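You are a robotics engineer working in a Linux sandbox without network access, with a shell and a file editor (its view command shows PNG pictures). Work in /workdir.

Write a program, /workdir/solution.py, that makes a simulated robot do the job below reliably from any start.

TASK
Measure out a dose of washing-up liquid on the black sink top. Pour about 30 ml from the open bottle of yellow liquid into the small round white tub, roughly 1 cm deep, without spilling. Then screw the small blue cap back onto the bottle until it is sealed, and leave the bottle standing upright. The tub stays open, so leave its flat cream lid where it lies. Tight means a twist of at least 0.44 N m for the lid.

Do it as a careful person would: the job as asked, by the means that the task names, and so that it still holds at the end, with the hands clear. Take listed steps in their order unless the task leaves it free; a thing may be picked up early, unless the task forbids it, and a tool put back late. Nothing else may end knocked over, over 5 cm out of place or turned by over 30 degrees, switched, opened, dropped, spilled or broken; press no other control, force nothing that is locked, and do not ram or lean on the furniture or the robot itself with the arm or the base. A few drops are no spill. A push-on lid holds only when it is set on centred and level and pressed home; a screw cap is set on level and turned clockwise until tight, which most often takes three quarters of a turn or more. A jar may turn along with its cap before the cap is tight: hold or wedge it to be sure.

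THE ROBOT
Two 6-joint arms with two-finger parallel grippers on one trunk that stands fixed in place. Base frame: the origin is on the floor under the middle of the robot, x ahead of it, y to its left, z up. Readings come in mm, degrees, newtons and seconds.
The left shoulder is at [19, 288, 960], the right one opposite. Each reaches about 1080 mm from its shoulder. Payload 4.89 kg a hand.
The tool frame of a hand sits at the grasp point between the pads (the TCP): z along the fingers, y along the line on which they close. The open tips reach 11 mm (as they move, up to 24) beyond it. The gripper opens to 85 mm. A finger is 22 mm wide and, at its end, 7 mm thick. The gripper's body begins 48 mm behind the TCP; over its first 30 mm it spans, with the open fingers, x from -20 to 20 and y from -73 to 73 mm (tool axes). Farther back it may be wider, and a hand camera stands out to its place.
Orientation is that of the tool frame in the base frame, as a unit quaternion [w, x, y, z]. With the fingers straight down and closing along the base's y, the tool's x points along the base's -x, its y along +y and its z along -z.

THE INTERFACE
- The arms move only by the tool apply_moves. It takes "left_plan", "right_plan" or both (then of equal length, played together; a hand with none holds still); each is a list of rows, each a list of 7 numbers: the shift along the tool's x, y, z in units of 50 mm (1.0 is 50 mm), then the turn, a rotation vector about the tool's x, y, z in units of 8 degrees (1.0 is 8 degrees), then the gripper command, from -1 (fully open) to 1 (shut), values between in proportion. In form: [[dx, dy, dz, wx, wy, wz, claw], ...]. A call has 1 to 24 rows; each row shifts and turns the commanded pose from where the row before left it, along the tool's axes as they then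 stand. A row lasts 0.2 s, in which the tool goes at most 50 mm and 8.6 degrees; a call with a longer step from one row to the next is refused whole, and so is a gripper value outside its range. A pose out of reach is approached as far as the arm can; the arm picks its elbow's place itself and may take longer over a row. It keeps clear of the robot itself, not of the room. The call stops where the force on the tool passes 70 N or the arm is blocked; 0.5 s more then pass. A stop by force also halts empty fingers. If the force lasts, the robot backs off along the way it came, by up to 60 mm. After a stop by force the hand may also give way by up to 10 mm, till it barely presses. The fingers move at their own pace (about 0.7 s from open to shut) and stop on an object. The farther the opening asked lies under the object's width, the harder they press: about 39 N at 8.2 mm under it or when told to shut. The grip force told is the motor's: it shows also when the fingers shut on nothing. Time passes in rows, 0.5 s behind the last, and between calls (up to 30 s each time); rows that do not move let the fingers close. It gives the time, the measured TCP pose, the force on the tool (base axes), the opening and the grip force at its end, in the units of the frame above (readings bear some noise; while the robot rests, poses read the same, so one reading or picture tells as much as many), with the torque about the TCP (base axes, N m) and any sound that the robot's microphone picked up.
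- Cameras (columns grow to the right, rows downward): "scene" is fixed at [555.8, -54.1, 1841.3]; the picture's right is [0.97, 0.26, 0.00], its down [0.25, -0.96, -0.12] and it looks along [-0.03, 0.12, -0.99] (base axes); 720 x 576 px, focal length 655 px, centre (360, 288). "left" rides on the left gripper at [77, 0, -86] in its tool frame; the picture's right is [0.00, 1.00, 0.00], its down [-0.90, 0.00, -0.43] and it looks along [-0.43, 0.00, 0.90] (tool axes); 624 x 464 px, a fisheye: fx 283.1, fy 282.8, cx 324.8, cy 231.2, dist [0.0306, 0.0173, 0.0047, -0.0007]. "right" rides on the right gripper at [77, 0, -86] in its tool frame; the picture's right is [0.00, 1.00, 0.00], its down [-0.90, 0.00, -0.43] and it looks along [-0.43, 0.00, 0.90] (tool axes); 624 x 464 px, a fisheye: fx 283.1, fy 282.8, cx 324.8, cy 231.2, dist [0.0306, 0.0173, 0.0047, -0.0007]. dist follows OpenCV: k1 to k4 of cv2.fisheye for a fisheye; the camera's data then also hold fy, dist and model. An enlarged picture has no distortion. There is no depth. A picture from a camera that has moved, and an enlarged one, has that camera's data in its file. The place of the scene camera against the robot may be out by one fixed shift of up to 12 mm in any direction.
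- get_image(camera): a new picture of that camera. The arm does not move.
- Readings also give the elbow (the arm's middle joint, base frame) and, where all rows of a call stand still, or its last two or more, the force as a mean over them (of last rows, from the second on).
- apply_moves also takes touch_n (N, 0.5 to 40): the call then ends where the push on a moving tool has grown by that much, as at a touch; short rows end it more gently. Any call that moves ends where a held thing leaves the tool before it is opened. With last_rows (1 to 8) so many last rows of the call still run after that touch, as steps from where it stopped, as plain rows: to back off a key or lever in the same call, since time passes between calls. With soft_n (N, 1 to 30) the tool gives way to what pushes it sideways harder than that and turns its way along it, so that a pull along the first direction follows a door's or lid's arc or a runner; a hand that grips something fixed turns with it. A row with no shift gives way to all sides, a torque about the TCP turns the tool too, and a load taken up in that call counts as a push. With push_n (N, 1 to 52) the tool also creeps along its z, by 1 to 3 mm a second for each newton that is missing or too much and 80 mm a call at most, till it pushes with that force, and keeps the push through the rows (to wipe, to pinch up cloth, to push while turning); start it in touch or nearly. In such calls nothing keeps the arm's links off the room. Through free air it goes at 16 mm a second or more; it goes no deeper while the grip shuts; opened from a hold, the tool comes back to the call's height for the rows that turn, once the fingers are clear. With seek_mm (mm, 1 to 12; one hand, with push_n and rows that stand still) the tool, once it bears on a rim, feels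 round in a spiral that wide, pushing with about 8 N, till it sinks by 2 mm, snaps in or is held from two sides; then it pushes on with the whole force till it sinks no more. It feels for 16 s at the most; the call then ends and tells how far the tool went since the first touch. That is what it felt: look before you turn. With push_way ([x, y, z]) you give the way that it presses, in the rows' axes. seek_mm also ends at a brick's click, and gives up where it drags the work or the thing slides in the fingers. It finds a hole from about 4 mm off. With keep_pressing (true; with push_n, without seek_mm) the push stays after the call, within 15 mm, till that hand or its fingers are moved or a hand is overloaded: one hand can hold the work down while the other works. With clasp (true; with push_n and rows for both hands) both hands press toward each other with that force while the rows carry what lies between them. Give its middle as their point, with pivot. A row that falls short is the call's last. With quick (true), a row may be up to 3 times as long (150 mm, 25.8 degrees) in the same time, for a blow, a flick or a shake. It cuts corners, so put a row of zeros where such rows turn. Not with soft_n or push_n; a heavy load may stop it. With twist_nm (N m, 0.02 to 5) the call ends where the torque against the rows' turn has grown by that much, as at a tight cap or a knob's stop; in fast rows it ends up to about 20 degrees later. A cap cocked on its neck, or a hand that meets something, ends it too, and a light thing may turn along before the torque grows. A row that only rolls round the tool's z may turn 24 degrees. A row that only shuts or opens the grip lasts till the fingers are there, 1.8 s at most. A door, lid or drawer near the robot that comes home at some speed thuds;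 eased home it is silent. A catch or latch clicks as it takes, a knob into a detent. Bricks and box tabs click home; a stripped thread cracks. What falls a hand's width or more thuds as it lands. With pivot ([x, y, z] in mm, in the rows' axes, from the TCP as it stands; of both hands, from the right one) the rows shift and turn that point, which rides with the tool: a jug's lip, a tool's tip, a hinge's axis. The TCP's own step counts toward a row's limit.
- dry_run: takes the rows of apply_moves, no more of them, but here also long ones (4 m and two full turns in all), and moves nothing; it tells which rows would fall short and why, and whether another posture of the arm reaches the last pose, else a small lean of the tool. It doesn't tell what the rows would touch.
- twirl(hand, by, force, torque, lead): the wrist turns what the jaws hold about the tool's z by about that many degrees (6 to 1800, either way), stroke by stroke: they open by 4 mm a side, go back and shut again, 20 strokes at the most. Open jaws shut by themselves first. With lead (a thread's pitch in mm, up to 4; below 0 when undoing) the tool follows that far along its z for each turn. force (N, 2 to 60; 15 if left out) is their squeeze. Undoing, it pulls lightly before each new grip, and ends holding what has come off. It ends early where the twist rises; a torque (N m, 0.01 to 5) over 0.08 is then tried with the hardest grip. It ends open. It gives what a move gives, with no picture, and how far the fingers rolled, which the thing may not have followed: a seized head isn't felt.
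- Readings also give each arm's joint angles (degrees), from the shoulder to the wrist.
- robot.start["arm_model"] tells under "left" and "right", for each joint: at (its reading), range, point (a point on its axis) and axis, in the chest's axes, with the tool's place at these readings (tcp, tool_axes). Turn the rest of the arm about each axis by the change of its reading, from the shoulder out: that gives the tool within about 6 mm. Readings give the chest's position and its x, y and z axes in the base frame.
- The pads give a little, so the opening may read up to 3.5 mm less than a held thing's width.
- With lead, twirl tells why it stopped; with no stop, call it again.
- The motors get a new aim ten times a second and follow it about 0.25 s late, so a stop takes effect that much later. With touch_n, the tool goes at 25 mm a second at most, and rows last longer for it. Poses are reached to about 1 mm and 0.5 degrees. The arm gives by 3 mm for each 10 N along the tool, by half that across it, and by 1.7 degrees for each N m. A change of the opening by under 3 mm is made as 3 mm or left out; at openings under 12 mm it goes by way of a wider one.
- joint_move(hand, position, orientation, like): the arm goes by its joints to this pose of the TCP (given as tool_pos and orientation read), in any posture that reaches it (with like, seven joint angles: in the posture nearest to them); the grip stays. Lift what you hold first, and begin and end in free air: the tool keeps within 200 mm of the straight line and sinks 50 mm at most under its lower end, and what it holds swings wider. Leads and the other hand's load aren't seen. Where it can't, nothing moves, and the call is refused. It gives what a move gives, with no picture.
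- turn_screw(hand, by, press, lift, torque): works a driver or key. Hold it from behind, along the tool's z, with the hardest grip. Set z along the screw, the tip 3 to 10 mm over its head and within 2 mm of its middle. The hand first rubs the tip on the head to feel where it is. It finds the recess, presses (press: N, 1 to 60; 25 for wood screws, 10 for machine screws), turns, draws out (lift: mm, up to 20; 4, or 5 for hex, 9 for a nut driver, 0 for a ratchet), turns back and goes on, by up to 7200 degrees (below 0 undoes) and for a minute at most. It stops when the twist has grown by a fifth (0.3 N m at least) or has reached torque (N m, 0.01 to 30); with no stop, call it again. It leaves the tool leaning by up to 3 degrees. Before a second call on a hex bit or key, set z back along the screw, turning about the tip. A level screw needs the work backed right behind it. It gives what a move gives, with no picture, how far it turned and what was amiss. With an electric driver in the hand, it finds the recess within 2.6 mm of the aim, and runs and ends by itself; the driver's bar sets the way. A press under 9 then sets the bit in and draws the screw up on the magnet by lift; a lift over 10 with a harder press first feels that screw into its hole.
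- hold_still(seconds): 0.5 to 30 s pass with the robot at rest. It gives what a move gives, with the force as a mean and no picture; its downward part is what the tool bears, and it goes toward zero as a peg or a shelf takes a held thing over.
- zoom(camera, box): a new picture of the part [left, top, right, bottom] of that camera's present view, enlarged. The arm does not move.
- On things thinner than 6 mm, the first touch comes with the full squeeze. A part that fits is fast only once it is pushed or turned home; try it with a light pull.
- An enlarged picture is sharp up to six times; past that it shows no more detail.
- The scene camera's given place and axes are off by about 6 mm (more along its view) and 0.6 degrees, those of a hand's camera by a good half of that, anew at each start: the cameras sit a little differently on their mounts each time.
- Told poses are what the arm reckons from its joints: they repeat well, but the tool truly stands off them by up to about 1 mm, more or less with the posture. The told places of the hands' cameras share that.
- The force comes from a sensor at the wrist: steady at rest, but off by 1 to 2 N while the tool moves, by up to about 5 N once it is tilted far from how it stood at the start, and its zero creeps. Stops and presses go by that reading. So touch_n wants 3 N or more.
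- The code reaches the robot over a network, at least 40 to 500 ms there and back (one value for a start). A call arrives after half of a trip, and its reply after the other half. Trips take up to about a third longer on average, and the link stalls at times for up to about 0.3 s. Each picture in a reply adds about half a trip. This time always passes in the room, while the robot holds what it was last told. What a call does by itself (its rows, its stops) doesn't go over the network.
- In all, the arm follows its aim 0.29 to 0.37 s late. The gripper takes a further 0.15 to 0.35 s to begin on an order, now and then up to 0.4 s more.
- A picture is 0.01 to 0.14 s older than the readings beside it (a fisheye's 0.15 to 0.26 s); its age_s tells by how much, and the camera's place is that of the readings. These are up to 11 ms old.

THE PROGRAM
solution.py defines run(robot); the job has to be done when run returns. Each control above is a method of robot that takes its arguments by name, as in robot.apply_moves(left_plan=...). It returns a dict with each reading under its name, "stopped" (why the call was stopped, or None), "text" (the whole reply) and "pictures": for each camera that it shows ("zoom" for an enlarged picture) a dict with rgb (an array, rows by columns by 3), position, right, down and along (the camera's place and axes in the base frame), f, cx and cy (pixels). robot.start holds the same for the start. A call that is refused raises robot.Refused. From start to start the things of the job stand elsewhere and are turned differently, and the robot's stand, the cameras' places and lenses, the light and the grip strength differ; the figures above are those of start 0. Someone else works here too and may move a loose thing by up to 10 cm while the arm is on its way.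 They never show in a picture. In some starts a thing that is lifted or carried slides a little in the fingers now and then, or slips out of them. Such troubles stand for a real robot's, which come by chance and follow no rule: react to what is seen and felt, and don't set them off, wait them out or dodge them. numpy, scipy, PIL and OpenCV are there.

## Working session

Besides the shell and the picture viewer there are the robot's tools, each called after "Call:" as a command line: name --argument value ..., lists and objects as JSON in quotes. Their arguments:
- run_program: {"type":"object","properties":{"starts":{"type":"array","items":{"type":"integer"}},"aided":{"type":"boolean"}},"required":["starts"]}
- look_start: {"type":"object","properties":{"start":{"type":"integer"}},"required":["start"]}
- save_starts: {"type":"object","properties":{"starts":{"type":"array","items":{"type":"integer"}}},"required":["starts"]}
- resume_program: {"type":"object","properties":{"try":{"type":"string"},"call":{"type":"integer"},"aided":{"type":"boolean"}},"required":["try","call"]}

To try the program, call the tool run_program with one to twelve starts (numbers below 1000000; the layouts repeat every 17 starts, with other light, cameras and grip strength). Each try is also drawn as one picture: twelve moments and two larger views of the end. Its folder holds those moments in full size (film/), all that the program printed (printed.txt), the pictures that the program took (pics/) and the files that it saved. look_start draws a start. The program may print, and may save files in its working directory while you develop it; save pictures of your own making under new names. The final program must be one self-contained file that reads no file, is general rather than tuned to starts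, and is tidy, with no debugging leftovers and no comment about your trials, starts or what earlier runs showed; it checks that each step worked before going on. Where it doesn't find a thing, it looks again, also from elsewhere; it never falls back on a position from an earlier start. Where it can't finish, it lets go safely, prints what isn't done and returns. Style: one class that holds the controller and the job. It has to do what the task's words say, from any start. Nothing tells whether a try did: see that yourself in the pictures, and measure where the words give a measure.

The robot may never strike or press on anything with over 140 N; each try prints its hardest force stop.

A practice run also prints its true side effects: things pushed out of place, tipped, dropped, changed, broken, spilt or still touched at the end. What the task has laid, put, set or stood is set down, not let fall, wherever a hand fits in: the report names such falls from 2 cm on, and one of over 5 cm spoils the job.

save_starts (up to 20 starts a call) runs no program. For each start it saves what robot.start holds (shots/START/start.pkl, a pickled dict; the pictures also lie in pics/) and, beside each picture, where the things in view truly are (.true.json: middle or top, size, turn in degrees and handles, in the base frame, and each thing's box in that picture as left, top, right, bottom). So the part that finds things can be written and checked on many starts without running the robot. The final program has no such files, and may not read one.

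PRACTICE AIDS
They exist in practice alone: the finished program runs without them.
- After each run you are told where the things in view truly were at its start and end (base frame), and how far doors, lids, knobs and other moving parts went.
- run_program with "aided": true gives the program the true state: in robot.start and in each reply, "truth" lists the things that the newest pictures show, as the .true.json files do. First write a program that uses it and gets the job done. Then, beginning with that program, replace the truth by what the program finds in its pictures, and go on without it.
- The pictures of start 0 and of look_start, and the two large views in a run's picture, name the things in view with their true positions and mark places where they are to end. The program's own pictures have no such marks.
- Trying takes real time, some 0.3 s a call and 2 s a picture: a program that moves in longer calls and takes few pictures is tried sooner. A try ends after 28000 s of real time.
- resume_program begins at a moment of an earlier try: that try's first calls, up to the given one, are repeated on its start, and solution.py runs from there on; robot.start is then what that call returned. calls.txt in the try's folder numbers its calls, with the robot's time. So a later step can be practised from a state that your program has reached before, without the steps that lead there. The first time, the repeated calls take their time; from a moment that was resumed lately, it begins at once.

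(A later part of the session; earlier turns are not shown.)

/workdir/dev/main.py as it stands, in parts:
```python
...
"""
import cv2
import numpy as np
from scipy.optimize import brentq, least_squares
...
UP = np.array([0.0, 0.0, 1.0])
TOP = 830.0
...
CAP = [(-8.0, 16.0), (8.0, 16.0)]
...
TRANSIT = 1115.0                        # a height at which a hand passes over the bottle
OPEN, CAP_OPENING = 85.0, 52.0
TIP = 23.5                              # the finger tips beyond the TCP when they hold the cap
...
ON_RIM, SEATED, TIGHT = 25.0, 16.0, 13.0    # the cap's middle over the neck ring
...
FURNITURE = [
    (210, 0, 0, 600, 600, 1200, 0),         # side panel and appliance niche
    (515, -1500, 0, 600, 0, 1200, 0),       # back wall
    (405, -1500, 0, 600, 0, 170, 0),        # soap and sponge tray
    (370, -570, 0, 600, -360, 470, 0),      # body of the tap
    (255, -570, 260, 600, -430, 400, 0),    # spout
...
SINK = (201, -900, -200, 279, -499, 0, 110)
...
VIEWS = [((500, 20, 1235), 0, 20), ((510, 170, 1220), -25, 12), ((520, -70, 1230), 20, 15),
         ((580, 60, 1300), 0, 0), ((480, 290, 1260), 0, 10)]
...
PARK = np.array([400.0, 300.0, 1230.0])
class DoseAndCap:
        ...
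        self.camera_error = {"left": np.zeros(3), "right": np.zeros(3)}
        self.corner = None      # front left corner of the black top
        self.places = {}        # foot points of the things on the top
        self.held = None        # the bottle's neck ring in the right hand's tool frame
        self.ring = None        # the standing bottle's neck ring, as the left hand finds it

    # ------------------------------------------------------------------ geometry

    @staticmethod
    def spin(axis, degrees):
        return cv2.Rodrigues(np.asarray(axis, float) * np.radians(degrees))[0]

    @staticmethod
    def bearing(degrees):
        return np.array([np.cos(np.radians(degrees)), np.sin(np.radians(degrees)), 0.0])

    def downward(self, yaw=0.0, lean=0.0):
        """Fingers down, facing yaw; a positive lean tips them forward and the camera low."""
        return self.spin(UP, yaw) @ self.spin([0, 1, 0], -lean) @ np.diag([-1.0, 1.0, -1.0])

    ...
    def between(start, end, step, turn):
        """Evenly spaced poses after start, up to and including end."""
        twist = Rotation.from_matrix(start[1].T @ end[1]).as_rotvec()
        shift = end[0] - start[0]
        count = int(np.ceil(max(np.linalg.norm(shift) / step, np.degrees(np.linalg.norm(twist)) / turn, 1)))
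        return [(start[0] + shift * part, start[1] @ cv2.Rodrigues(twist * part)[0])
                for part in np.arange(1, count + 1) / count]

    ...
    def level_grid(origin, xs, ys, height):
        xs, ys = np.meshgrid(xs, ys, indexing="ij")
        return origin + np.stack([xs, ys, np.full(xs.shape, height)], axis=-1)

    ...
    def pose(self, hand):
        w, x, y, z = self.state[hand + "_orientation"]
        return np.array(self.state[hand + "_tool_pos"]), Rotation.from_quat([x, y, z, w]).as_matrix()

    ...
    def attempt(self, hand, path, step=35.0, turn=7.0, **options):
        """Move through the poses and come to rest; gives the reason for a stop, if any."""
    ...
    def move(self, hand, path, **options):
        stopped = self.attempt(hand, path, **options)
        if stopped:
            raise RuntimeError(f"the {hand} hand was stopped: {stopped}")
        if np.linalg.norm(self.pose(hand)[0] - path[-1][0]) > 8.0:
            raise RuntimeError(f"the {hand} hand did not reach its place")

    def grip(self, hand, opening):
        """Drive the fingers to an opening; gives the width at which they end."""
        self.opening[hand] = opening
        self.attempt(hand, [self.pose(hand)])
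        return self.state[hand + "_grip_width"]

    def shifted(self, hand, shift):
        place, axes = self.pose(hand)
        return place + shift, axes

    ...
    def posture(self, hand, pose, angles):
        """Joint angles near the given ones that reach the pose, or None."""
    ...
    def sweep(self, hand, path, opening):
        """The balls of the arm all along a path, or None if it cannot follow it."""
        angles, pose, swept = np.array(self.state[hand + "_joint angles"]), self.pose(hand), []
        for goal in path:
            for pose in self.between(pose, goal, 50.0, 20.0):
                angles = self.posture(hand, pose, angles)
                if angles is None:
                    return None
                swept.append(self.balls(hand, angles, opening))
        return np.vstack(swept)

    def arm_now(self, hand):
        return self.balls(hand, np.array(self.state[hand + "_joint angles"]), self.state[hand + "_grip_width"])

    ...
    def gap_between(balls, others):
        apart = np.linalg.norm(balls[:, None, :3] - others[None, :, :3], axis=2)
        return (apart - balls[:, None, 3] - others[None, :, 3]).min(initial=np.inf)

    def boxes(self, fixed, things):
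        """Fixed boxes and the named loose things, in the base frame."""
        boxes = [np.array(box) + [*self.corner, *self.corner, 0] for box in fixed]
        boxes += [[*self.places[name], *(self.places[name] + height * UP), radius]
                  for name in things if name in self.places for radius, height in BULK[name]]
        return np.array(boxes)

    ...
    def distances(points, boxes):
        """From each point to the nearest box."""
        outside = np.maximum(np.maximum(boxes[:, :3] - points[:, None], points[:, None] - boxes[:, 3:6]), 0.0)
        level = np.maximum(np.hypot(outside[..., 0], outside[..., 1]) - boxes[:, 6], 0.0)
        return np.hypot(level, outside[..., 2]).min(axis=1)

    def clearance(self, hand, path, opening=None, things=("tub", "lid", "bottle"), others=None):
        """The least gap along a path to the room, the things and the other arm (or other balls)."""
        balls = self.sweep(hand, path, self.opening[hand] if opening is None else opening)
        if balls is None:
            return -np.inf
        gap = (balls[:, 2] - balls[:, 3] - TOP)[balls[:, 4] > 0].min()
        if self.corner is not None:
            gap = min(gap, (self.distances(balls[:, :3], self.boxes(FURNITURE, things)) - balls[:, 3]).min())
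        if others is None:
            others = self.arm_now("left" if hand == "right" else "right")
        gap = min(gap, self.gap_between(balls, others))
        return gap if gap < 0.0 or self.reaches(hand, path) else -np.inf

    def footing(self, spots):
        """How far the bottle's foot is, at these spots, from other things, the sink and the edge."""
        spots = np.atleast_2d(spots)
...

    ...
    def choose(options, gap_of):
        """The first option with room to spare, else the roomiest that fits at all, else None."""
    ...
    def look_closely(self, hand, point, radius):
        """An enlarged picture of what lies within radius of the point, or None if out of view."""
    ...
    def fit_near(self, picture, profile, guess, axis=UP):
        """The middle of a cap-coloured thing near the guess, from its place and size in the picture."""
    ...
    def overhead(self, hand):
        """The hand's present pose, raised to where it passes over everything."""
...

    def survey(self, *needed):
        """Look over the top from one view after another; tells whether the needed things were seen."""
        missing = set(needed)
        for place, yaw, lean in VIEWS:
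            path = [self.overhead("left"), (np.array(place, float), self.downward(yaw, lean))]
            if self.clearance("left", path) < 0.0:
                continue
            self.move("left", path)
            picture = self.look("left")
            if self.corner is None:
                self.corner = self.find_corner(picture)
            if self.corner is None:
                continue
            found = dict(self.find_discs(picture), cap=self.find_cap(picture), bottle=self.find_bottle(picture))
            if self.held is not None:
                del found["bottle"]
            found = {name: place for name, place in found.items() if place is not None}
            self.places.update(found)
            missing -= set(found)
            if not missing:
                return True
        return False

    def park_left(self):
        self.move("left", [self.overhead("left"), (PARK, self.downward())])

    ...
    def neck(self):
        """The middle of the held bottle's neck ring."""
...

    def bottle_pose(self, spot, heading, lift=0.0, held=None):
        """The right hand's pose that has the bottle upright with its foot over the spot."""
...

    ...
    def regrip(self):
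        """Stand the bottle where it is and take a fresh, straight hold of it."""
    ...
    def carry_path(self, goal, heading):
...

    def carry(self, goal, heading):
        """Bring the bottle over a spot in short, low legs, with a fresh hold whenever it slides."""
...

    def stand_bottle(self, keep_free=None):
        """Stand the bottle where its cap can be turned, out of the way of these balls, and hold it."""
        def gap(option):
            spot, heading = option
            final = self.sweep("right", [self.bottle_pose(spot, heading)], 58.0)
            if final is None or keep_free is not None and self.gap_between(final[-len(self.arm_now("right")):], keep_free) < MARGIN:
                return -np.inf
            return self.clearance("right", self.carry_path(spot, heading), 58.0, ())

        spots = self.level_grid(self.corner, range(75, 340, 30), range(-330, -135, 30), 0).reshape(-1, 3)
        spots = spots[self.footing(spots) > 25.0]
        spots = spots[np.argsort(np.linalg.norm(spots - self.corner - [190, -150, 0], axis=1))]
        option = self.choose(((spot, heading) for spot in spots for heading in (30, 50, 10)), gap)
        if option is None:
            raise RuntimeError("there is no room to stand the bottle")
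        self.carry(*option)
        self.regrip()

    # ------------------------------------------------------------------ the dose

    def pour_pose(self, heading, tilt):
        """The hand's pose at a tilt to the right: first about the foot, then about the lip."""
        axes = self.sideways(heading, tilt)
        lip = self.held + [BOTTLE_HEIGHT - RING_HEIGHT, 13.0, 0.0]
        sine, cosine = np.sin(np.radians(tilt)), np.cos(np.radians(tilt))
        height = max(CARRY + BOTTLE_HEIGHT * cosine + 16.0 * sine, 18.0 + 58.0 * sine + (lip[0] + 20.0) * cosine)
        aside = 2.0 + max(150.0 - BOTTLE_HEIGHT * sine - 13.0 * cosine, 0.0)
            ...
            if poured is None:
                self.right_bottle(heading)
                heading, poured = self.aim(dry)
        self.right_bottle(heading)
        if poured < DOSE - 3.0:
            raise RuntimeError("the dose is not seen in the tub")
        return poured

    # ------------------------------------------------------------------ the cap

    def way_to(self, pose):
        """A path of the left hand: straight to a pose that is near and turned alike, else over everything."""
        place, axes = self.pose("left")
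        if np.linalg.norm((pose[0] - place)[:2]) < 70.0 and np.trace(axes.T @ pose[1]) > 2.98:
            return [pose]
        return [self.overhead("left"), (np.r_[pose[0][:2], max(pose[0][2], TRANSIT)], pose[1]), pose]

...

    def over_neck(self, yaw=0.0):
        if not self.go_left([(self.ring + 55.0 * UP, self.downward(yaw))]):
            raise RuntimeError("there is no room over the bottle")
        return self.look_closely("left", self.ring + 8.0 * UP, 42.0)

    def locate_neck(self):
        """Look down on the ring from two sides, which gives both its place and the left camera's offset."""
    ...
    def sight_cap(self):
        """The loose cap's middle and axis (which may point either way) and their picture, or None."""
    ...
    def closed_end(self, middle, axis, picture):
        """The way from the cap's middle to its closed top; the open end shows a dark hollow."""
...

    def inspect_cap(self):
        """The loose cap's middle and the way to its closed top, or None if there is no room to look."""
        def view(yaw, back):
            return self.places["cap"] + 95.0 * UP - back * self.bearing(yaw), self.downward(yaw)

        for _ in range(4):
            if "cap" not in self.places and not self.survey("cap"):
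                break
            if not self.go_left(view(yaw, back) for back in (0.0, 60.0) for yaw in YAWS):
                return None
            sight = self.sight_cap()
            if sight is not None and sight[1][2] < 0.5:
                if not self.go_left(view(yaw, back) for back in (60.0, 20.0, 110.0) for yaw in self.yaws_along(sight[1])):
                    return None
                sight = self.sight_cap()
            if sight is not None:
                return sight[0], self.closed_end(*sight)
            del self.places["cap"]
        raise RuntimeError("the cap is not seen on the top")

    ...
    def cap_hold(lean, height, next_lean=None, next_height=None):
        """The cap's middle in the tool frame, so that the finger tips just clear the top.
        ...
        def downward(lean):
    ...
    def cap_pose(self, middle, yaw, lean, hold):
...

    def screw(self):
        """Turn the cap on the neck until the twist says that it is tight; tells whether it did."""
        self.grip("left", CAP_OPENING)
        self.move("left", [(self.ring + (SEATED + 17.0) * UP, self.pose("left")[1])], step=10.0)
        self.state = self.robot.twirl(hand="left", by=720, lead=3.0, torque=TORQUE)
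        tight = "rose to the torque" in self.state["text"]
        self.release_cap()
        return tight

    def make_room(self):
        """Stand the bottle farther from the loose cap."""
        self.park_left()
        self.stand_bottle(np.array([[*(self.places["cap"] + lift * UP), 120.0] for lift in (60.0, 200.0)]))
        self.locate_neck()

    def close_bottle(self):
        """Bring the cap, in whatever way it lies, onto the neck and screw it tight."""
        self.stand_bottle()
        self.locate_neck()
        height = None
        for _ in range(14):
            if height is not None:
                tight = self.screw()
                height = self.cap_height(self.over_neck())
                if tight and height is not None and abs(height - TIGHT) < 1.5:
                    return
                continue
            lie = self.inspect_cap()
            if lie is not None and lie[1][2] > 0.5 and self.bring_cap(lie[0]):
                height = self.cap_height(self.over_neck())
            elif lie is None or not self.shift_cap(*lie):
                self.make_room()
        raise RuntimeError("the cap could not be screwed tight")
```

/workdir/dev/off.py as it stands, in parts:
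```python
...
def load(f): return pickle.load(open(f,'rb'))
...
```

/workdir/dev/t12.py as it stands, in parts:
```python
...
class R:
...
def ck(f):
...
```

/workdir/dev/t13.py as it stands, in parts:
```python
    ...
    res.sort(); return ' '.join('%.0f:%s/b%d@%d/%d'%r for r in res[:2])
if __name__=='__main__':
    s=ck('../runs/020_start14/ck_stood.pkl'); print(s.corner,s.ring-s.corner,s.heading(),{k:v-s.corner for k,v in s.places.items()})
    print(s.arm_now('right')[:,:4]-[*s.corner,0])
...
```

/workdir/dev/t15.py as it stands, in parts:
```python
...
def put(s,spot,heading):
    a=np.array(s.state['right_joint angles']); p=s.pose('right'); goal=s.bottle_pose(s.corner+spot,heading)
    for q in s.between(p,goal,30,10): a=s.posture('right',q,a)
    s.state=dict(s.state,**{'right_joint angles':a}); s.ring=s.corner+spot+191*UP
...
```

```bash
cd /workdir/dev; cat > t16.py <<'E'
from t13 import *
import sys
from multiprocessing import Pool
s=ck('../runs/020_start14/ck_stood.pkl')
def put(s,spot,heading):
    a=np.array(s.state['right_joint angles']); p=s.pose('right'); goal=s.bottle_pose(s.corner+spot,heading)
    for q in s.between(p,goal,30,10): a=s.posture('right',q,a)
    s.state=dict(s.state,**{'right_joint angles':a}); s.ring=s.corner+spot+191*UP
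s.places.pop('tub'); s.places.pop('lid')
mode=sys.argv[1]
others=None
if mode=='free': others=np.zeros((0,5))
else: put(s,np.array([float(sys.argv[2]),float(sys.argv[3]),0]),float(sys.argv[4]))
def f(xy):
    m=s.corner+[*xy,8]; best=[]
    for l,n in ((35,-55),(55,-35)):
        hold=s.cap_hold(l,8,n,16)
        for y in range(-170,161,30):
            g=s.clearance('left',[(np.r_[m[:2],TRANSIT],s.downward(y)),s.cap_pose(m+35*UP,y,l,hold),s.cap_pose(m,y,l,hold),s.cap_pose(m+8*UP,y,n,hold)],52,others=others)
            best.append((max(g,-99),l,y))
    return max(best)
if __name__=='__main__':
    xs=range(60,301,40); ys=range(60,-341,-40)
    with Pool() as p: R=p.map(f,[(x,y) for y in ys for x in xs])
    for i,y in enumerate(ys): print('%4d'%y,' '.join('%3.0f(%d,%4d)'%r for r in R[i*len(xs):(i+1)*len(xs)]))
E
nproc; export OMP_NUM_THREADS=1; time python t16.py free; python t16.py hold 160 -200 30
```

```text
2
  60 -31(55, 130) -48(55, 130) -48(55,  70) -48(35, -80) -55(55, 130) -55(55, 100) -55(55, 100)
  20 -23(35, 130) -46(35, 160) -48(55, 130) -48(55, 130) -55(55, 130) -55(55, 100) -55(55, 100)
 -20  -6(35, 130) -23(35, 130) -48(55, 130) -48(55, 130) -48(55, -20) -51(35, 160) -55(55, 100)
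 -60  17(35, 130) -17(35, 130) -38(35, -50) -48(55, 130) -48(55,  10) -48(55,  10) -55(55,  70)
-100  22(35, 130)   3(35, -50) -17(55, 130) -45(55, -50) -48(55, 100) -48(55,  10) -50(35,-140)
-140  31(35, 130)  22(35, -50)  -5(35, 130) -24(55, -50) -35(55, -50) -48(55,  40) -48(55,  40)
-180  31(35,-140)  30(35, 130)  17(35, 130)  -7(35, 130) -43(35,-110) -48(55,  70) -99(55, 160)
-220  31(35, -20)  31(35,-110)  30(35, 130) -14(35, 100) -48(55,  70) -48(55,  70) -99(55, 160)
-260  31(35,-110)  31(35,-110)  25(35, 100)   3(35,-170) -48(55,  70) -99(55, 160) -99(55, 160)
-300  31(35,-110)  31(35,-110)  31(35,-170) -21(35,-140) -99(55, 160) -99(55, 160) -99(55, 160)
-340  31(35,-140)  31(35,-170)  17(35,-140) -99(55, 160) -99(55, 160) -99(55, 160) -99(55, 160)
  60 -31(55, 130) -48(55, 130) -48(55,  70) -48(35, -80) -55(55, 130) -55(55, 100) -55(55, 100)
  20 -23(35, 130) -46(35, 160) -48(55, 130) -48(55, 130) -55(55, 130) -55(55, 100) -55(55, 100)
 -20  -6(35, 130) -23(35, 130) -48(55, 130) -48(55, 130) -48(55, -20) -51(35, 160) -55(55, 100)
 -60 -16(55, -20) -17(35, 130) -38(35, -50) -48(55, 130) -48(55,  10) -48(55,  10) -55(55,  70)
-100  -4(35,-170) -36(35, 130) -21(55, -50) -45(55, -50) -48(55, 100) -48(55,  10) -50(35,-140)
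-140 -32(55,  40) -40(35, -20) -41(55, -50) -41(35, 130) -35(55, -50) -48(55,  40) -54(35,-110)
-180 -40(55,  10) -45(55, -50) -46(55, -80) -41(35, 100) -45(35,-110) -48(55,  70) -99(55, 160)
-220 -47(55, -20) -46(35, -80) -42(55, -80) -40(35,-110) -48(55,  70) -48(55,  70) -99(55, 160)
-260 -52(35, -80) -47(55,-110) -43(55, -80) -48(55,-110) -48(55,  70) -99(55, 160) -99(55, 160)
-300 -52(55, -80) -51(35,  70) -54(35,  70) -39(55,-110) -99(55, 160) -99(55, 160) -99(55, 160)
-340 -51(55,-170) -58(55,-110) -36(35,  70) -99(55, 160) -99(55, 160) -99(55, 160) -99(55, 160)
real	0m8.589s
user	0m16.347s
sys	0m0.059s
```

```bash
cd /workdir/dev; cat > t17.py <<'E'
from t13 import *
import sys
from multiprocessing import Pool
s=ck('../runs/020_start14/ck_stood.pkl')
def put(s,spot,heading):
    a=np.array(s.state['right_joint angles']); p=s.pose('right'); goal=s.bottle_pose(s.corner+spot,heading)
    for q in s.between(p,goal,30,10): a=s.posture('right',q,a)
    s.state=dict(s.state,**{'right_joint angles':a}); s.ring=s.corner+spot+191*UP
s.places.pop('tub'); s.places.pop('lid')
put(s,np.array([float(sys.argv[1]),float(sys.argv[2]),0]),float(sys.argv[3]))
def cl(m,y,l,hold):
    path=[(np.r_[m[:2],TRANSIT],s.downward(y/2)),(np.r_[m[:2],TRANSIT],s.downward(y)),s.cap_pose(m+45*UP,y,l,hold),s.cap_pose(m,y,l,hold)]
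    b=s.sweep('left',path,52)
    if b is None: return -99
    n=len(s.arm_now('left')); b=b[-2*n:]
    gap=(b[:,2]-b[:,3]-TOP)[b[:,4]>0].min()
    gap=min(gap,(s.distances(b[:,:3],s.boxes(FURNITURE,()))-b[:,3]).min(),s.gap_between(b,s.arm_now('right')))
    return gap
def f(xy):
    m=s.corner+[*xy,8]; hold=s.cap_hold(35,8,-55,16)
    A=max((cl(m,y,35,hold),y) for y in range(-90,91,15))
    B=max((cl(m+8*UP,y,-55,hold),y) for y in list(range(-205,-100,15))+list(range(100,161,15)))
    V=min(cl(m,y,0,s.cap_hold(0,8)) for y in (0,-90,-180))
    return (*A,*B,V)
if __name__=='__main__':
    xs=range(70,271,40); ys=range(100,-141,-40)
    with Pool() as p: R=p.map(f,[(x,y) for y in ys for x in xs])
    print('     ',*['%21d'%x for x in xs])
    for i,y in enumerate(ys): print('%4d'%y,'|'.join('A%3.0f(%3d)B%3.0f(%4d)V%3.0f'%r for r in R[i*len(xs):(i+1)*len(xs)]))
E
export OMP_NUM_THREADS=1; time python t17.py 160 -200 30;  python t17.py 160 -260 50
```

```text
                         70                   110                   150                   190                   230                   270
 100 A 32( 60)B 31(-175)V-99|A 32( 15)B 31(-175)V-99|A 11(  0)B 31(-175)V-99|A-21(-15)B 22(-175)V-99|A-28( 60)B-11(-160)V-99|A-42( 75)B-30(-145)V-99
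  60 A 32( 90)B 31( 160)V-41|A 32( 75)B 31( 160)V-48|A 16( 60)B 31( 160)V-99|A -8( 45)B 22(-175)V-99|A-24( 45)B-11( 160)V-99|A-35( 75)B-30(-115)V-99
  20 A 32( 75)B 31( 160)V-31|A 32( 60)B 31( 160)V-48|A 32( 45)B 31( 160)V-48|A  2( 30)B 23(-175)V-48|A-11( 75)B -3(-145)V-55|A-24( 45)B-18(-130)V-55
 -20 A 32( 60)B 31( 160)V-10|A 32( 45)B 31( 160)V-22|A 32( 30)B 31( 160)V-24|A 28( 30)B 31(-160)V-27|A -5( 45)B -1(-145)V-35|A -0( 60)B -9(-145)V-37
 -60 A 32( 15)B 31( 145)V 18|A 32(  0)B 31( 145)V 12|A 32(  0)B 31(-190)V 13|A 26(  0)B 21(-175)V-10|A 17( 15)B 18(-175)V-30|A  3( 30)B  1(-160)V-46
-100 A 32(-15)B 31( 145)V -6|A 28(-30)B 31( 145)V -7|A 11(-30)B 26( 145)V-11|A  6(-15)B  4( 145)V -0|A  7(-15)B -3(-190)V-18|A 27(  0)B 13(-190)V-48
-140 A 25(-45)B 31( 130)V-32|A  2(-45)B 19( 130)V-28|A -3(-45)B  3( 130)V-39|A -5(-45)B  0( 145)V-23|A -7(-45)B -6( 145)V-27|A 10( 90)B  1( 145)V-48
                         70                   110                   150                   190                   230                   270
 100 A 32( 60)B 31(-175)V-99|A 32( 15)B 31(-175)V-99|A 11(  0)B 31(-175)V-99|A-21(-15)B 22(-175)V-99|A-28( 60)B-11(-160)V-99|A-42( 75)B-30(-145)V-99
  60 A 32( 90)B 31( 160)V-41|A 32( 75)B 31( 160)V-48|A 16( 60)B 31( 160)V-99|A -8( 45)B 22(-175)V-99|A-24( 45)B-11( 160)V-99|A-35( 75)B-30(-115)V-99
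  20 A 32( 90)B 31( 160)V-31|A 32( 90)B 31( 160)V-48|A 32( 45)B 31( 160)V-48|A  2( 30)B 23(-175)V-48|A-11( 75)B -3(-145)V-55|A-24( 45)B-15(-115)V-55
 -20 A 32( 90)B 31( 160)V-10|A 32( 90)B 31( 160)V-22|A 32( 75)B 31( 160)V-24|A 32( 45)B 31(-160)V-27|A  2( 75)B  7(-130)V-35|A -0( 60)B -0(-130)V-37
 -60 A 32( 75)B 31( 145)V 18|A 32( 75)B 31( 145)V 12|A 32( 60)B 31(-190)V 13|A 32( 45)B 31(-175)V-10|A 32( 45)B 31(-145)V-30|A 23( 45)B 21(-145)V-46
-100 A 32( 60)B 31( 145)V 51|A 32( 45)B 31( 145)V 48|A 32( 30)B 31(-190)V 34|A 32( 30)B 31(-190)V -0|A 32( 15)B 31(-190)V-18|A 32( 15)B 31(-175)V-48
-140 A 32( 15)B 31( 145)V 37|A 32(  0)B 31( 145)V 21|A 32(-15)B 31( 145)V 11|A 26(-30)B 29(-190)V  9|A 31(-15)B 21(-190)V-27|A 32(  0)B 31(-190)V-48
real	0m5.168s
user	0m8.542s
sys	0m0.047s
```

```bash
cd /workdir/dev; cp main.py main_v1.py
python - <<'E'
s=open('main.py').read()
a=s.index("    @staticmethod\n    def between"); b=s.index("    @staticmethod\n    def level_grid")
s=s[:a]+'''    def between(self, start, end, step, turn, long_way=False):
        """Evenly spaced poses after start, up to and including end; the roll may go the long way round."""
        change = Rotation.from_matrix(start[1].T @ end[1])
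        _, _, z, w = change.as_quat()
        roll = 2.0 * np.degrees(np.arctan2(z, w) if w >= 0.0 else np.arctan2(-z, -w))
        roll -= np.copysign(360.0, roll) * long_way
        swing = (change * Rotation.from_rotvec(-roll * UP, degrees=True)).as_rotvec(degrees=True)
        shift = end[0] - start[0]
        count = int(np.ceil(max(np.linalg.norm(shift) / step, np.linalg.norm([*swing, roll]) / turn, 1)))
        return [(start[0] + shift * part, start[1] @ self.spin(swing, part) @ self.spin(UP, roll * part))
                for part in np.arange(1, count + 1) / count]

'''+s[b:]
a=s.index("YAWS = "); b=s.index("PARK = ")
s=s[:a]+'''# Attitudes of the left hand at the cap, the most convenient first.
YAWS = (0, -30, 30, -60, 60, -90, 90, -120, 120, -150, 150, -180)
LEANS = (0, 15, -15, 30, -30, -50)
'''+s[b:]

a=s.index("    def stand_bottle"); b=s.index("    # ------------------------------------------------------------------ the dose")
s=s[:a]+'''    def spots_near(self, x, y):
        """Spots on the black top over which the left hand can stand upright, the nearest first."""
        spots = self.level_grid(self.corner, range(85, 176, 20), range(-340, -59, 20), 0).reshape(-1, 3)
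        return spots[np.argsort(np.linalg.norm(spots - self.corner - [x, y, 0], axis=1))]

    def stand_bottle(self, keep_free=np.empty((0, 4))):
        """Stand the bottle where its cap can be turned, out of the way of these balls, and hold it."""
        def gap(option):
            spot, heading = option
            final = self.sweep("right", [self.bottle_pose(spot, heading)], 58.0)
            if final is None or self.gap_between(final[-1], keep_free) < 0.0:
                return -np.inf
            return self.clearance("right", self.carry_path(spot, heading), 58.0, ())

        spots = self.spots_near(160, -220)
        option = self.choose(product(spots[self.footing(spots) > 25.0], (40, 20, 60, 0)), gap)
        if option is None:
            raise RuntimeError("there is no room to stand the bottle")
        self.carry(*option)
        self.regrip()

'''+s[b:]
s=s.replace("import cv2\nimport numpy","from itertools import product\n\nimport cv2\nimport numpy")
s=s.replace("""        return np.vstack(swept)
""","""        return np.array(swept)
""").replace('''"""The balls of the arm all along a path, or None if it cannot follow it."""''','''"""The balls of the arm at each step of a path, or None if it cannot follow it."""''')
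s=s.replace("""            return -np.inf
        gap = (balls[:, 2] - balls[:, 3] - TOP)""","""            return -np.inf
        balls = np.vstack(balls)
        gap = (balls[:, 2] - balls[:, 3] - TOP)""")
s=s.replace('''things=("tub", "lid", "bottle"), others=None):
        """The least gap along a path to the room, the things and the other arm (or other balls)."""''','''things=("tub", "lid", "bottle")):
        """The least gap along a path to the room, the things and the other arm."""''')
s=s.replace('''        if others is None:
            others = self.arm_now("left" if hand == "right" else "right")
        gap = min(gap, self.gap_between(balls, others))
''','''        gap = min(gap, self.gap_between(balls, self.arm_now("left" if hand == "right" else "right")))
''')
s=s.replace('''    def survey(self, *needed):''','''    def rolled(self, path, goal):
        """The left hand's path continued to the goal, rolling the way round that the wrist allows."""
        short, long = (path + self.between(path[-1], goal, np.inf, 100.0, way) for way in (False, True))
        return long if self.sweep("left", short, OPEN) is None else short

    def way_to(self, pose):
        """A path of the left hand: straight to a pose that is near and turned alike, else over everything."""
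        place, axes = self.pose("left")
        if np.linalg.norm((pose[0] - place)[:2]) < 70.0 and np.trace(axes.T @ pose[1]) > 2.98:
            return [pose]
        return self.rolled([self.overhead("left")], (np.r_[pose[0][:2], max(pose[0][2], TRANSIT)], pose[1])) + [pose]

    def go_left(self, poses):
        """Take the left hand to the first of these poses that has room; tells whether one had."""
        path = self.choose(map(self.way_to, poses), lambda path: self.clearance("left", path))
        if path is not None:
            self.move("left", path)
        return path is not None

    def survey(self, *needed):''')
s=s.replace('''            path = [self.overhead("left"), (np.array(place, float), self.downward(yaw, lean))]
            if self.clearance("left", path) < 0.0:
                continue
            self.move("left", path)
''','''            if not self.go_left([(np.array(place, float), self.downward(yaw, lean))]):
                continue
''')
s=s.replace('''        self.move("left", [self.overhead("left"), (PARK, self.downward())])''','''        self.move("left", self.way_to((PARK, self.downward())))''')
a=s.index("    def way_to(self, pose):",s.index("# ------------------------------------------------------------------ the cap")); b=s.index("    def over_neck")
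s=s[:a]+s[b:]
a=s.index("    def inspect_cap")
s=s[:a]+'''    def view_cap(self, axis):
        """Look at the loose cap from where one of its ends shows; tells whether there was room to."""
        def shows_end(pose):
            sight = pose[0] + pose[1] @ self.mounts["left"]["position"] - self.places["cap"]
            return abs(sight @ axis) > 0.45 * np.linalg.norm(sight)

        poses = ((self.places["cap"] + 85.0 * UP - back * self.bearing(yaw), self.downward(yaw, lean))
                 for back, lean, yaw in product((0.0, 50.0), (15, 0, 30, -30), YAWS))
        return self.go_left(filter(shows_end, poses))

    def inspect_cap(self):
        """The loose cap's middle and the way to its closed top, or None if it is hidden or out of reach."""
        for _ in range(4):
            if "cap" not in self.places and not self.survey("cap") or not self.view_cap(UP):
                return None
            sight = self.sight_cap()
            if sight is not None and sight[1][2] < 0.5:
                sight = self.sight_cap() if self.view_cap(sight[1]) else None
            if sight is not None:
                return sight[0], self.closed_end(*sight)
            del self.places["cap"]
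        return None

    @staticmethod
    def cap_hold(*stands):
        """The cap's middle in the tool frame, so that the finger tips just clear the top.

        The stands are the hand's lean and the height of the cap's middle at one or both ends of a move.
        """
        leans, heights = np.array(stands, float).T
        downs = np.column_stack([np.sin(np.radians(leans)), np.cos(np.radians(leans))])
        depths = np.abs(downs) @ [11.0, TIP] + 2.5 - heights
        if np.ptp(leans) == 0.0:
            downs, depths = [downs[0], [1.0, 0.0]], [depths[0], 8.0 * downs[0, 0]]
        x, z = np.linalg.solve(downs, depths)
        return np.array([x, 0.0, z])

    def cap_pose(self, middle, yaw, lean, hold):
        axes = self.downward(yaw, lean)
        return middle - axes @ hold, axes

    def way_to_cap(self, middle, *grasp):
        return self.way_to(self.cap_pose(middle + 35.0 * UP, *grasp)) + [self.cap_pose(middle, *grasp)]

    def pick_cap(self, middle, *grasp):
        """Look once more from close by, then grip the cap; tells whether it is held."""
        self.opening["left"] = CAP_OPENING
        self.move("left", self.way_to_cap(middle, *grasp)[:-1])
        sight = self.sight_cap()
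        if sight is None or np.linalg.norm((sight[0] - middle)[:2]) > 15.0:
            return False
        middle = np.r_[sight[0][:2], middle[2]]
        self.move("left", self.way_to_cap(middle, *grasp), step=12.0)
        return 12.0 < self.grip("left", 0.0) < 35.0

    def carry_cap(self, path):
        """Tells whether the cap is still in the fingers at the path's end."""
        held = not self.attempt("left", path, step=15.0, turn=6.0) and self.state["left_grip_width"] > 12.0
        self.places.pop("cap", None)
        return held

    def release_cap(self):
        self.grip("left", CAP_OPENING)
        self.move("left", [self.shifted("left", 40.0 * UP)], step=15.0)

    def cap_moves(self, top):
        """The turns that bring the cap nearer to upright and the moves that leave it as it lies.

        Each is the hand's yaw and lean at the pick, its lean at the end and the cap's height there.
        From its side the cap need only be tipped so far that it settles on its open end.
        """
        if top[2] > 0.5:
            return [], [(yaw, lean, lean, 8.0) for lean, yaw in product(LEANS, YAWS)]
        if top[2] < -0.5:
            return [(yaw, lean, end, 16.0) for (lean, end), yaw in product(((35, -55), (-55, 35)), YAWS)], []
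        toward = np.degrees(np.arctan2(top[1], top[0]))
        tips = ((180, 25, -55), (180, 0, -60), (0, -50, 35), (0, -25, 35))
        return ([(toward + yaw + skew, lean, end, self.cap_reach(90.0 - abs(end - lean)))
                 for skew, (yaw, lean, end) in product((0, 12, -12), tips)],
                [(toward + yaw, lean, lean, 16.0) for lean, yaw in product(LEANS, (0, 90, 180, 270))])

    @staticmethod
    def cap_reach(tilt):
        """How high the middle of the tilted cap is when it touches the top."""
        return 16.0 * np.sin(np.radians(tilt)) + 8.0 * np.cos(np.radians(tilt))

    def shift_cap(self, middle, top):
        """Turn the cap toward upright, or else lay it where there is more room; tells whether there was a way."""
        def roomy(spot):
            return self.clearance("left", self.way_to((spot + 25.0 * UP, self.downward(-30.0))), CAP_OPENING) > 5.0

        def ways(moves):
            for yaw, lean, end, height in moves:
                grasp = yaw, lean, self.cap_hold((lean, middle[2] - TOP), (end, height))
                path = self.way_to_cap(middle, *grasp) + [self.cap_pose(middle + 50.0 * UP, *grasp)]
                if self.clearance("left", path, CAP_OPENING) < 3.0:
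                    continue
                for spot, turn in product(spots, (15, 45, -15, -45)):
                    above, down = (self.cap_pose(spot + (height + lift) * UP, turn - 180 * (end < 0), end, grasp[2])
                                   for lift in (50.0, 4.0))
                    whole = self.rolled(path, above) + [down]
                    yield grasp, whole, whole[len(path) - 1:]

        spots = self.spots_near(125, -80)
        spots = spots[self.distances(spots, self.boxes([SINK], ("tub", "lid"))) > 55.0]
        spots = list(islice(filter(roomy, spots), 3))
        for moves in self.cap_moves(top):
            way = self.choose(ways(moves), lambda way: self.clearance("left", way[1], CAP_OPENING))
            if way is not None:
                grasp, _, onward = way
                if self.pick_cap(middle, *grasp) and self.carry_cap(onward):
                    self.attempt("left", [self.shifted("left", -6.0 * UP)], step=2.0, touch_n=4.0)
                    place, axes = self.pose("left")
                    self.places["cap"] = np.r_[(place + axes @ grasp[2])[:2], TOP]
                self.release_cap()
                return True
        return False

    def bring_cap(self, middle):
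        """Carry the upright cap to the neck, low for as long as can be; tells whether there was a way."""
        gap = (middle - self.ring) * [1.0, 1.0, 0.0]
        beside = self.ring + gap * min(120.0 / np.linalg.norm(gap), 1.0)
        places = middle + 30.0 * UP, np.r_[beside[:2], middle[2] + 30.0], beside + 50.0 * UP, self.ring + 50.0 * UP

        def onward(grasp):
            return [self.cap_pose(place, *grasp) for place in places]

        grasp = self.choose(((yaw, lean, self.cap_hold((lean, 8.0))) for lean, yaw in product(LEANS[:5], YAWS)),
                            lambda grasp: self.clearance(
                                "left", self.way_to_cap(middle, *grasp) + onward(grasp), CAP_OPENING))
        if grasp is None:
            return False
        if self.pick_cap(middle, *grasp) and self.carry_cap(onward(grasp)):
            self.seat_cap(grasp[2])
        self.release_cap()
        return True

    def seat_cap(self, hold):
        """See how the cap sits in the fingers, centre it over the neck and lower it on."""
        place, axes = self.pose("left")
        guess = place + axes @ hold
        middle = self.fit_near(self.look_closely("left", guess, 30.0), CAP, guess)
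        offset = place - (guess if middle is None else middle)
        if not self.carry_cap([(self.ring + (ON_RIM + 5.0) * UP + offset, axes)]):
            return
        self.attempt("left", [(self.ring + (SEATED - 3.0) * UP + offset, axes)], step=3.0, touch_n=4.0)
        if (self.pose("left")[0] - offset - self.ring)[2] > SEATED + 4.0:
            self.attempt("left", [self.pose("left")], push_n=8.0, push_way=list(-axes[2]), seek_mm=5.0)

'''+s[s.index("    def screw(self):"):]
s=s.replace("from itertools import product","from itertools import islice, product")
a=s.index("    def make_room")
s=s[:a]+'''    def make_room(self):
        """Stand the bottle away from the loose cap or, if that is hidden, from where the hand may hide it."""
        self.park_left()
        spot = self.places.get("cap", np.r_[self.pose("right")[0][:2], TOP])
        self.stand_bottle(np.array([[*(spot + lift * UP), 110.0] for lift in (60.0, 200.0)]))
        self.locate_neck()

'''+s[s.index("    def close_bottle"):]
open('main.py','w').write(s)
E
sed -i 's/    b=s.sweep(.left.,path,opening)/    b=s.sweep("left",path,opening); b=None if b is None else np.vstack(b)/' t13.py
python - <<'E'
import glob,json
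for i in range(17):
    P={}
    for f in glob.glob(f'/workdir/shots/{i}/pics/*.true.json'):
        j=json.load(open(f)); L=j if isinstance(j,list) else j.get('things',j)
        for t in L:
            n=t['name']
            if n=='lid' and t['size'][0]<40:n='cap'
            P[n]=t['centre']
    c=P['cap']; o=(c[0]-94,c[1]+9)
    print(i,{k:(round(P[k][0]-o[0]),round(P[k][1]-o[1])) for k in ('food tub','detergent bottle') if k in P},end='; ')
E
```

```text
0 {'food tub': (238, -327), 'detergent bottle': (35, -242)}; Traceback (most recent call last):
  File "<stdin>", line 10, in <module>
KeyError: 'cap'
```

```bash
cd /workdir/dev; cat > t18.py <<'E'
from off import *
import sys,copy
from multiprocessing import Pool
class Sim(DoseAndCap):
    def reaches(s,h,p): return True
    def attempt(s,hand,path,step=35.,turn=7.,**o):
        a=np.array(s.state[hand+'_joint angles']); p=s.pose(hand)
        if o.get('touch_n') and hand=='left' and s.inhand is not None and s.capz()<900: path=[s.shifted('left',-4*UP)]
        for g in path:
            for p in s.between(p,g,50,20):
                a=s.posture(hand,p,a)
                if a is None: raise RuntimeError('IK in move')
                if hand=='left':
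                    b=s.balls(hand,a,s.opening[hand]); s.least=min(s.least,s.gap_between(b,s.arm_now('right')),(s.distances(b[:,:3],s.boxes(FURNITURE,('tub','lid')))-b[:,3]).min())
        x,y,z,w=Rotation.from_matrix(p[1]).as_quat()
        s.state=dict(s.state,**{hand+'_joint angles':a,hand+'_tool_pos':p[0],hand+'_orientation':[w,x,y,z]})
    def capz(s):
        p,R=s.pose('left'); return (p+R@s.inhand[0])[2]
    def grip(s,hand,op):
        s.opening[hand]=op; p,R=s.pose(hand)
        if hand=='left':
            if op==0: s.inhand=(R.T@(s.mid-p),R.T@s.top); s.log.append('pick%.0f'%np.degrees(np.arccos(-R[2,2])))
            elif s.inhand is not None:
                s.mid,s.top=p+R@s.inhand[0],R@s.inhand[1]; s.inhand=None
                if s.mid[2]>950: s.on=True
                elif s.top[2]>0.7: s.top=UP; s.mid[2]=838
                elif s.top[2]<-0.5: s.top=-UP; s.mid[2]=838
                else: s.top=s.top*[1,1,0]; s.top/=np.linalg.norm(s.top); s.mid[2]=846
        w=31. if op==0 else op
        s.state=dict(s.state,**{hand+'_grip_width':w if hand=='left' else 57.}); return w
    def survey(s,*n):
        s.go_left([(np.array(VIEWS[0][0],float),s.downward(0,20))]); s.places['cap']=np.r_[s.mid[:2],TOP]; return True
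    def sight_cap(s): s.places['cap']=np.r_[s.mid[:2],TOP]; return s.mid.copy(),(UP if abs(s.top[2])>.5 else s.top),None
    def closed_end(s,*a): return s.top
    def measure_hold(s): return True
    def regrip(s): s.attempt('right',[s.bottle_pose(s.neck(),s.heading())]); s.log.append('stand%s/%.0f'%((s.neck()-s.corner)[:2].round(),s.heading()))
    def look_closely(s,*a): return None
    def locate_neck(s): s.ring=s.neck(); s.over_neck(30); s.over_neck(-50)
    def cap_height(s,p): return TIGHT if s.on else None
    def screw(s): s.move("left", [(s.ring + (SEATED + 17.0) * UP, s.pose("left")[1])], step=10.0); return True
    def stand_bottle(s,*a):
        super().stand_bottle(*a)
        if s.drop:
            r=s.rng; ring=s.neck()
            while True:
                if r.random()<.3: m=s.corner+[94,-9,0]+r.normal(0,40,3)
                else: m=ring+r.uniform(45,170)*s.bearing(r.uniform(0,360))
                m[2]=TOP; q=m-s.corner
                if q[0]>45 and s.distances(m[None],s.boxes(FURNITURE+[SINK],('tub','lid')))[0]>18 and np.linalg.norm((m-ring)[:2])>46: break
            k=r.integers(3); s.top=[UP,-UP,s.bearing(r.uniform(0,360))][k]; s.mid=m+(16 if k==2 else 8)*UP; s.drop=False; s.places.pop('cap')
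            s.log.append('cap %s %s'%(q[:2].round(),s.top.round(1)))
def one(seed):
    n,d,x=load(f'../runs/020_start{(14,5,11)[seed%3]}/ck_stood.pkl'); s=Sim.__new__(Sim); s.__dict__.update(d)
    s.inhand=None; s.on=False; s.log=[]; s.least=99; s.rng=np.random.default_rng(seed); s.drop=seed>2
    s.mid=s.places['cap']+8*UP; s.top=UP; t=time.time()
    try: s.close_bottle(); r='ok'
    except RuntimeError as e: r='FAIL '+str(e)
    return '%d %s least %.0f %.0fs %s'%(seed,r,s.least,time.time()-t,' '.join(s.log[:9]))
if __name__=='__main__':
    with Pool() as p:
        for r in p.imap(one,range(int(sys.argv[1]),int(sys.argv[2]))): print(r,flush=True)
E
export OMP_NUM_THREADS=1; timeout 550 python t18.py 0 24
```

```text
0 ok least 0 1s stand[ 165. -220.]/40 pick30
1 ok least -1 1s stand[ 165. -220.]/40 pick15
2 ok least -1 1s stand[ 165. -220.]/40 pick15
3 ok least -3 0s stand[ 165. -220.]/40 cap [ 85. -90.] [0.8 0.7 0. ] pick0 pick0
4 FAIL the cap could not be screwed tight least 14 78s stand[ 165. -220.]/40 cap [ 189. -316.] [-0.7  0.7  0. ] stand[105. -80.]/0 picknan pick0 pick0 pick0 picknan pick0
5 ok least 0 2s stand[ 165. -220.]/40 cap [139.  -5.] [0. 0. 1.] pick30
6 ok least -3 3s stand[ 165. -220.]/40 cap [ 105. -156.] [-0. -0. -1.] pick35 pick0 pick0
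7 ok least -3 2s stand[ 165. -220.]/40 cap [ 76. -49.] [-0. -0. -1.] pick35 pick0 pick0
8 ok least -3 2s stand[ 165. -220.]/40 cap [ 95. -67.] [-0. -0. -1.] pick35 pick0 pick0
9 ok least -3 13s stand[ 165. -220.]/40 cap [ 262. -178.] [ 0.5 -0.9  0. ] stand[105. -80.]/-0 stand[ 125. -220.]/40 pick30 pick0 pick0
10 FAIL the cap could not be screwed tight least 19 25s stand[ 165. -220.]/40 cap [ 199. -283.] [-0. -0. -1.] stand[  85. -200.]/-0 stand[  85. -200.]/0 stand[  85. -200.]/0 stand[  85. -200.]/0 stand[  85. -200.]/0 stand[  85. -200.]/0 stand[  85. -200.]/0
11 ok least -3 3s stand[ 165. -220.]/40 cap [148.  40.] [-0. -0. -1.] pick35 pick0 pick0
12 ok least -3 2s stand[ 165. -220.]/40 cap [136.  21.] [-0. -0. -1.] pick35 pick0 pick0
13 FAIL the cap could not be screwed tight least 17 11s stand[ 165. -220.]/40 cap [ 222. -361.] [0.9 0.5 0. ] stand[ 165. -220.]/-0 stand[ 165. -220.]/0 stand[ 165. -220.]/0 stand[ 165. -220.]/0 stand[ 165. -220.]/0 stand[ 165. -220.]/0 stand[ 165. -220.]/0
14 FAIL the cap could not be screwed tight least 30 19s stand[ 165. -220.]/40 cap [ 139. -306.] [-0. -0. -1.] stand[ 105. -160.]/0 stand[ 105. -160.]/0 stand[ 105. -160.]/0 stand[ 105. -160.]/0 stand[ 105. -160.]/0 stand[ 105. -160.]/0 stand[ 105. -160.]/0
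15 ok least -3 0s stand[ 165. -220.]/40 cap [ 83. -98.] [0. 0. 1.] picknan
16 ok least -3 4s stand[ 165. -220.]/40 cap [ 247. -165.] [-0. -0. -1.] stand[ 125. -240.]/40 pick35 pick0 pick0
17 FAIL there is no room over the bottle least 21 2s stand[ 165. -220.]/40 cap [ 111. -173.] [-0.8 -0.6  0. ] stand[ 165. -320.]/40
18 ok least -3 2s stand[ 165. -220.]/40 cap [139. -88.] [-0. -0. -1.] pick35 pick0 pick0
19 ok least -3 1s stand[ 165. -220.]/40 cap [141. -61.] [-0.4  0.9  0. ] picknan pick0
20 ok least 0 2s stand[ 165. -220.]/40 cap [142.  47.] [0. 0. 1.] pick30
21 FAIL the cap could not be screwed tight least 25 21s stand[ 165. -220.]/40 cap [ 135. -337.] [-0. -0. -1.] stand[ 105. -180.]/-0 stand[ 105. -180.]/0 stand[ 105. -180.]/0 stand[ 105. -180.]/0 stand[ 105. -180.]/0 stand[ 105. -180.]/0 stand[ 105. -180.]/0
22 ok least -1 4s stand[ 165. -220.]/40 cap [ 224. -183.] [0. 0. 1.] stand[ 105. -260.]/40 pick15
23 ok least -3 3s stand[ 165. -220.]/40 cap [ 251. -129.] [-0. -0. -1.] pick35 pick0 pick0/workdir/dev/t18.py:22: RuntimeWarning: invalid value encountered in arccos
  if op==0: s.inhand=(R.T@(s.mid-p),R.T@s.top); s.log.append('pick%.0f'%np.degrees(np.arccos(-R[2,2])))
```

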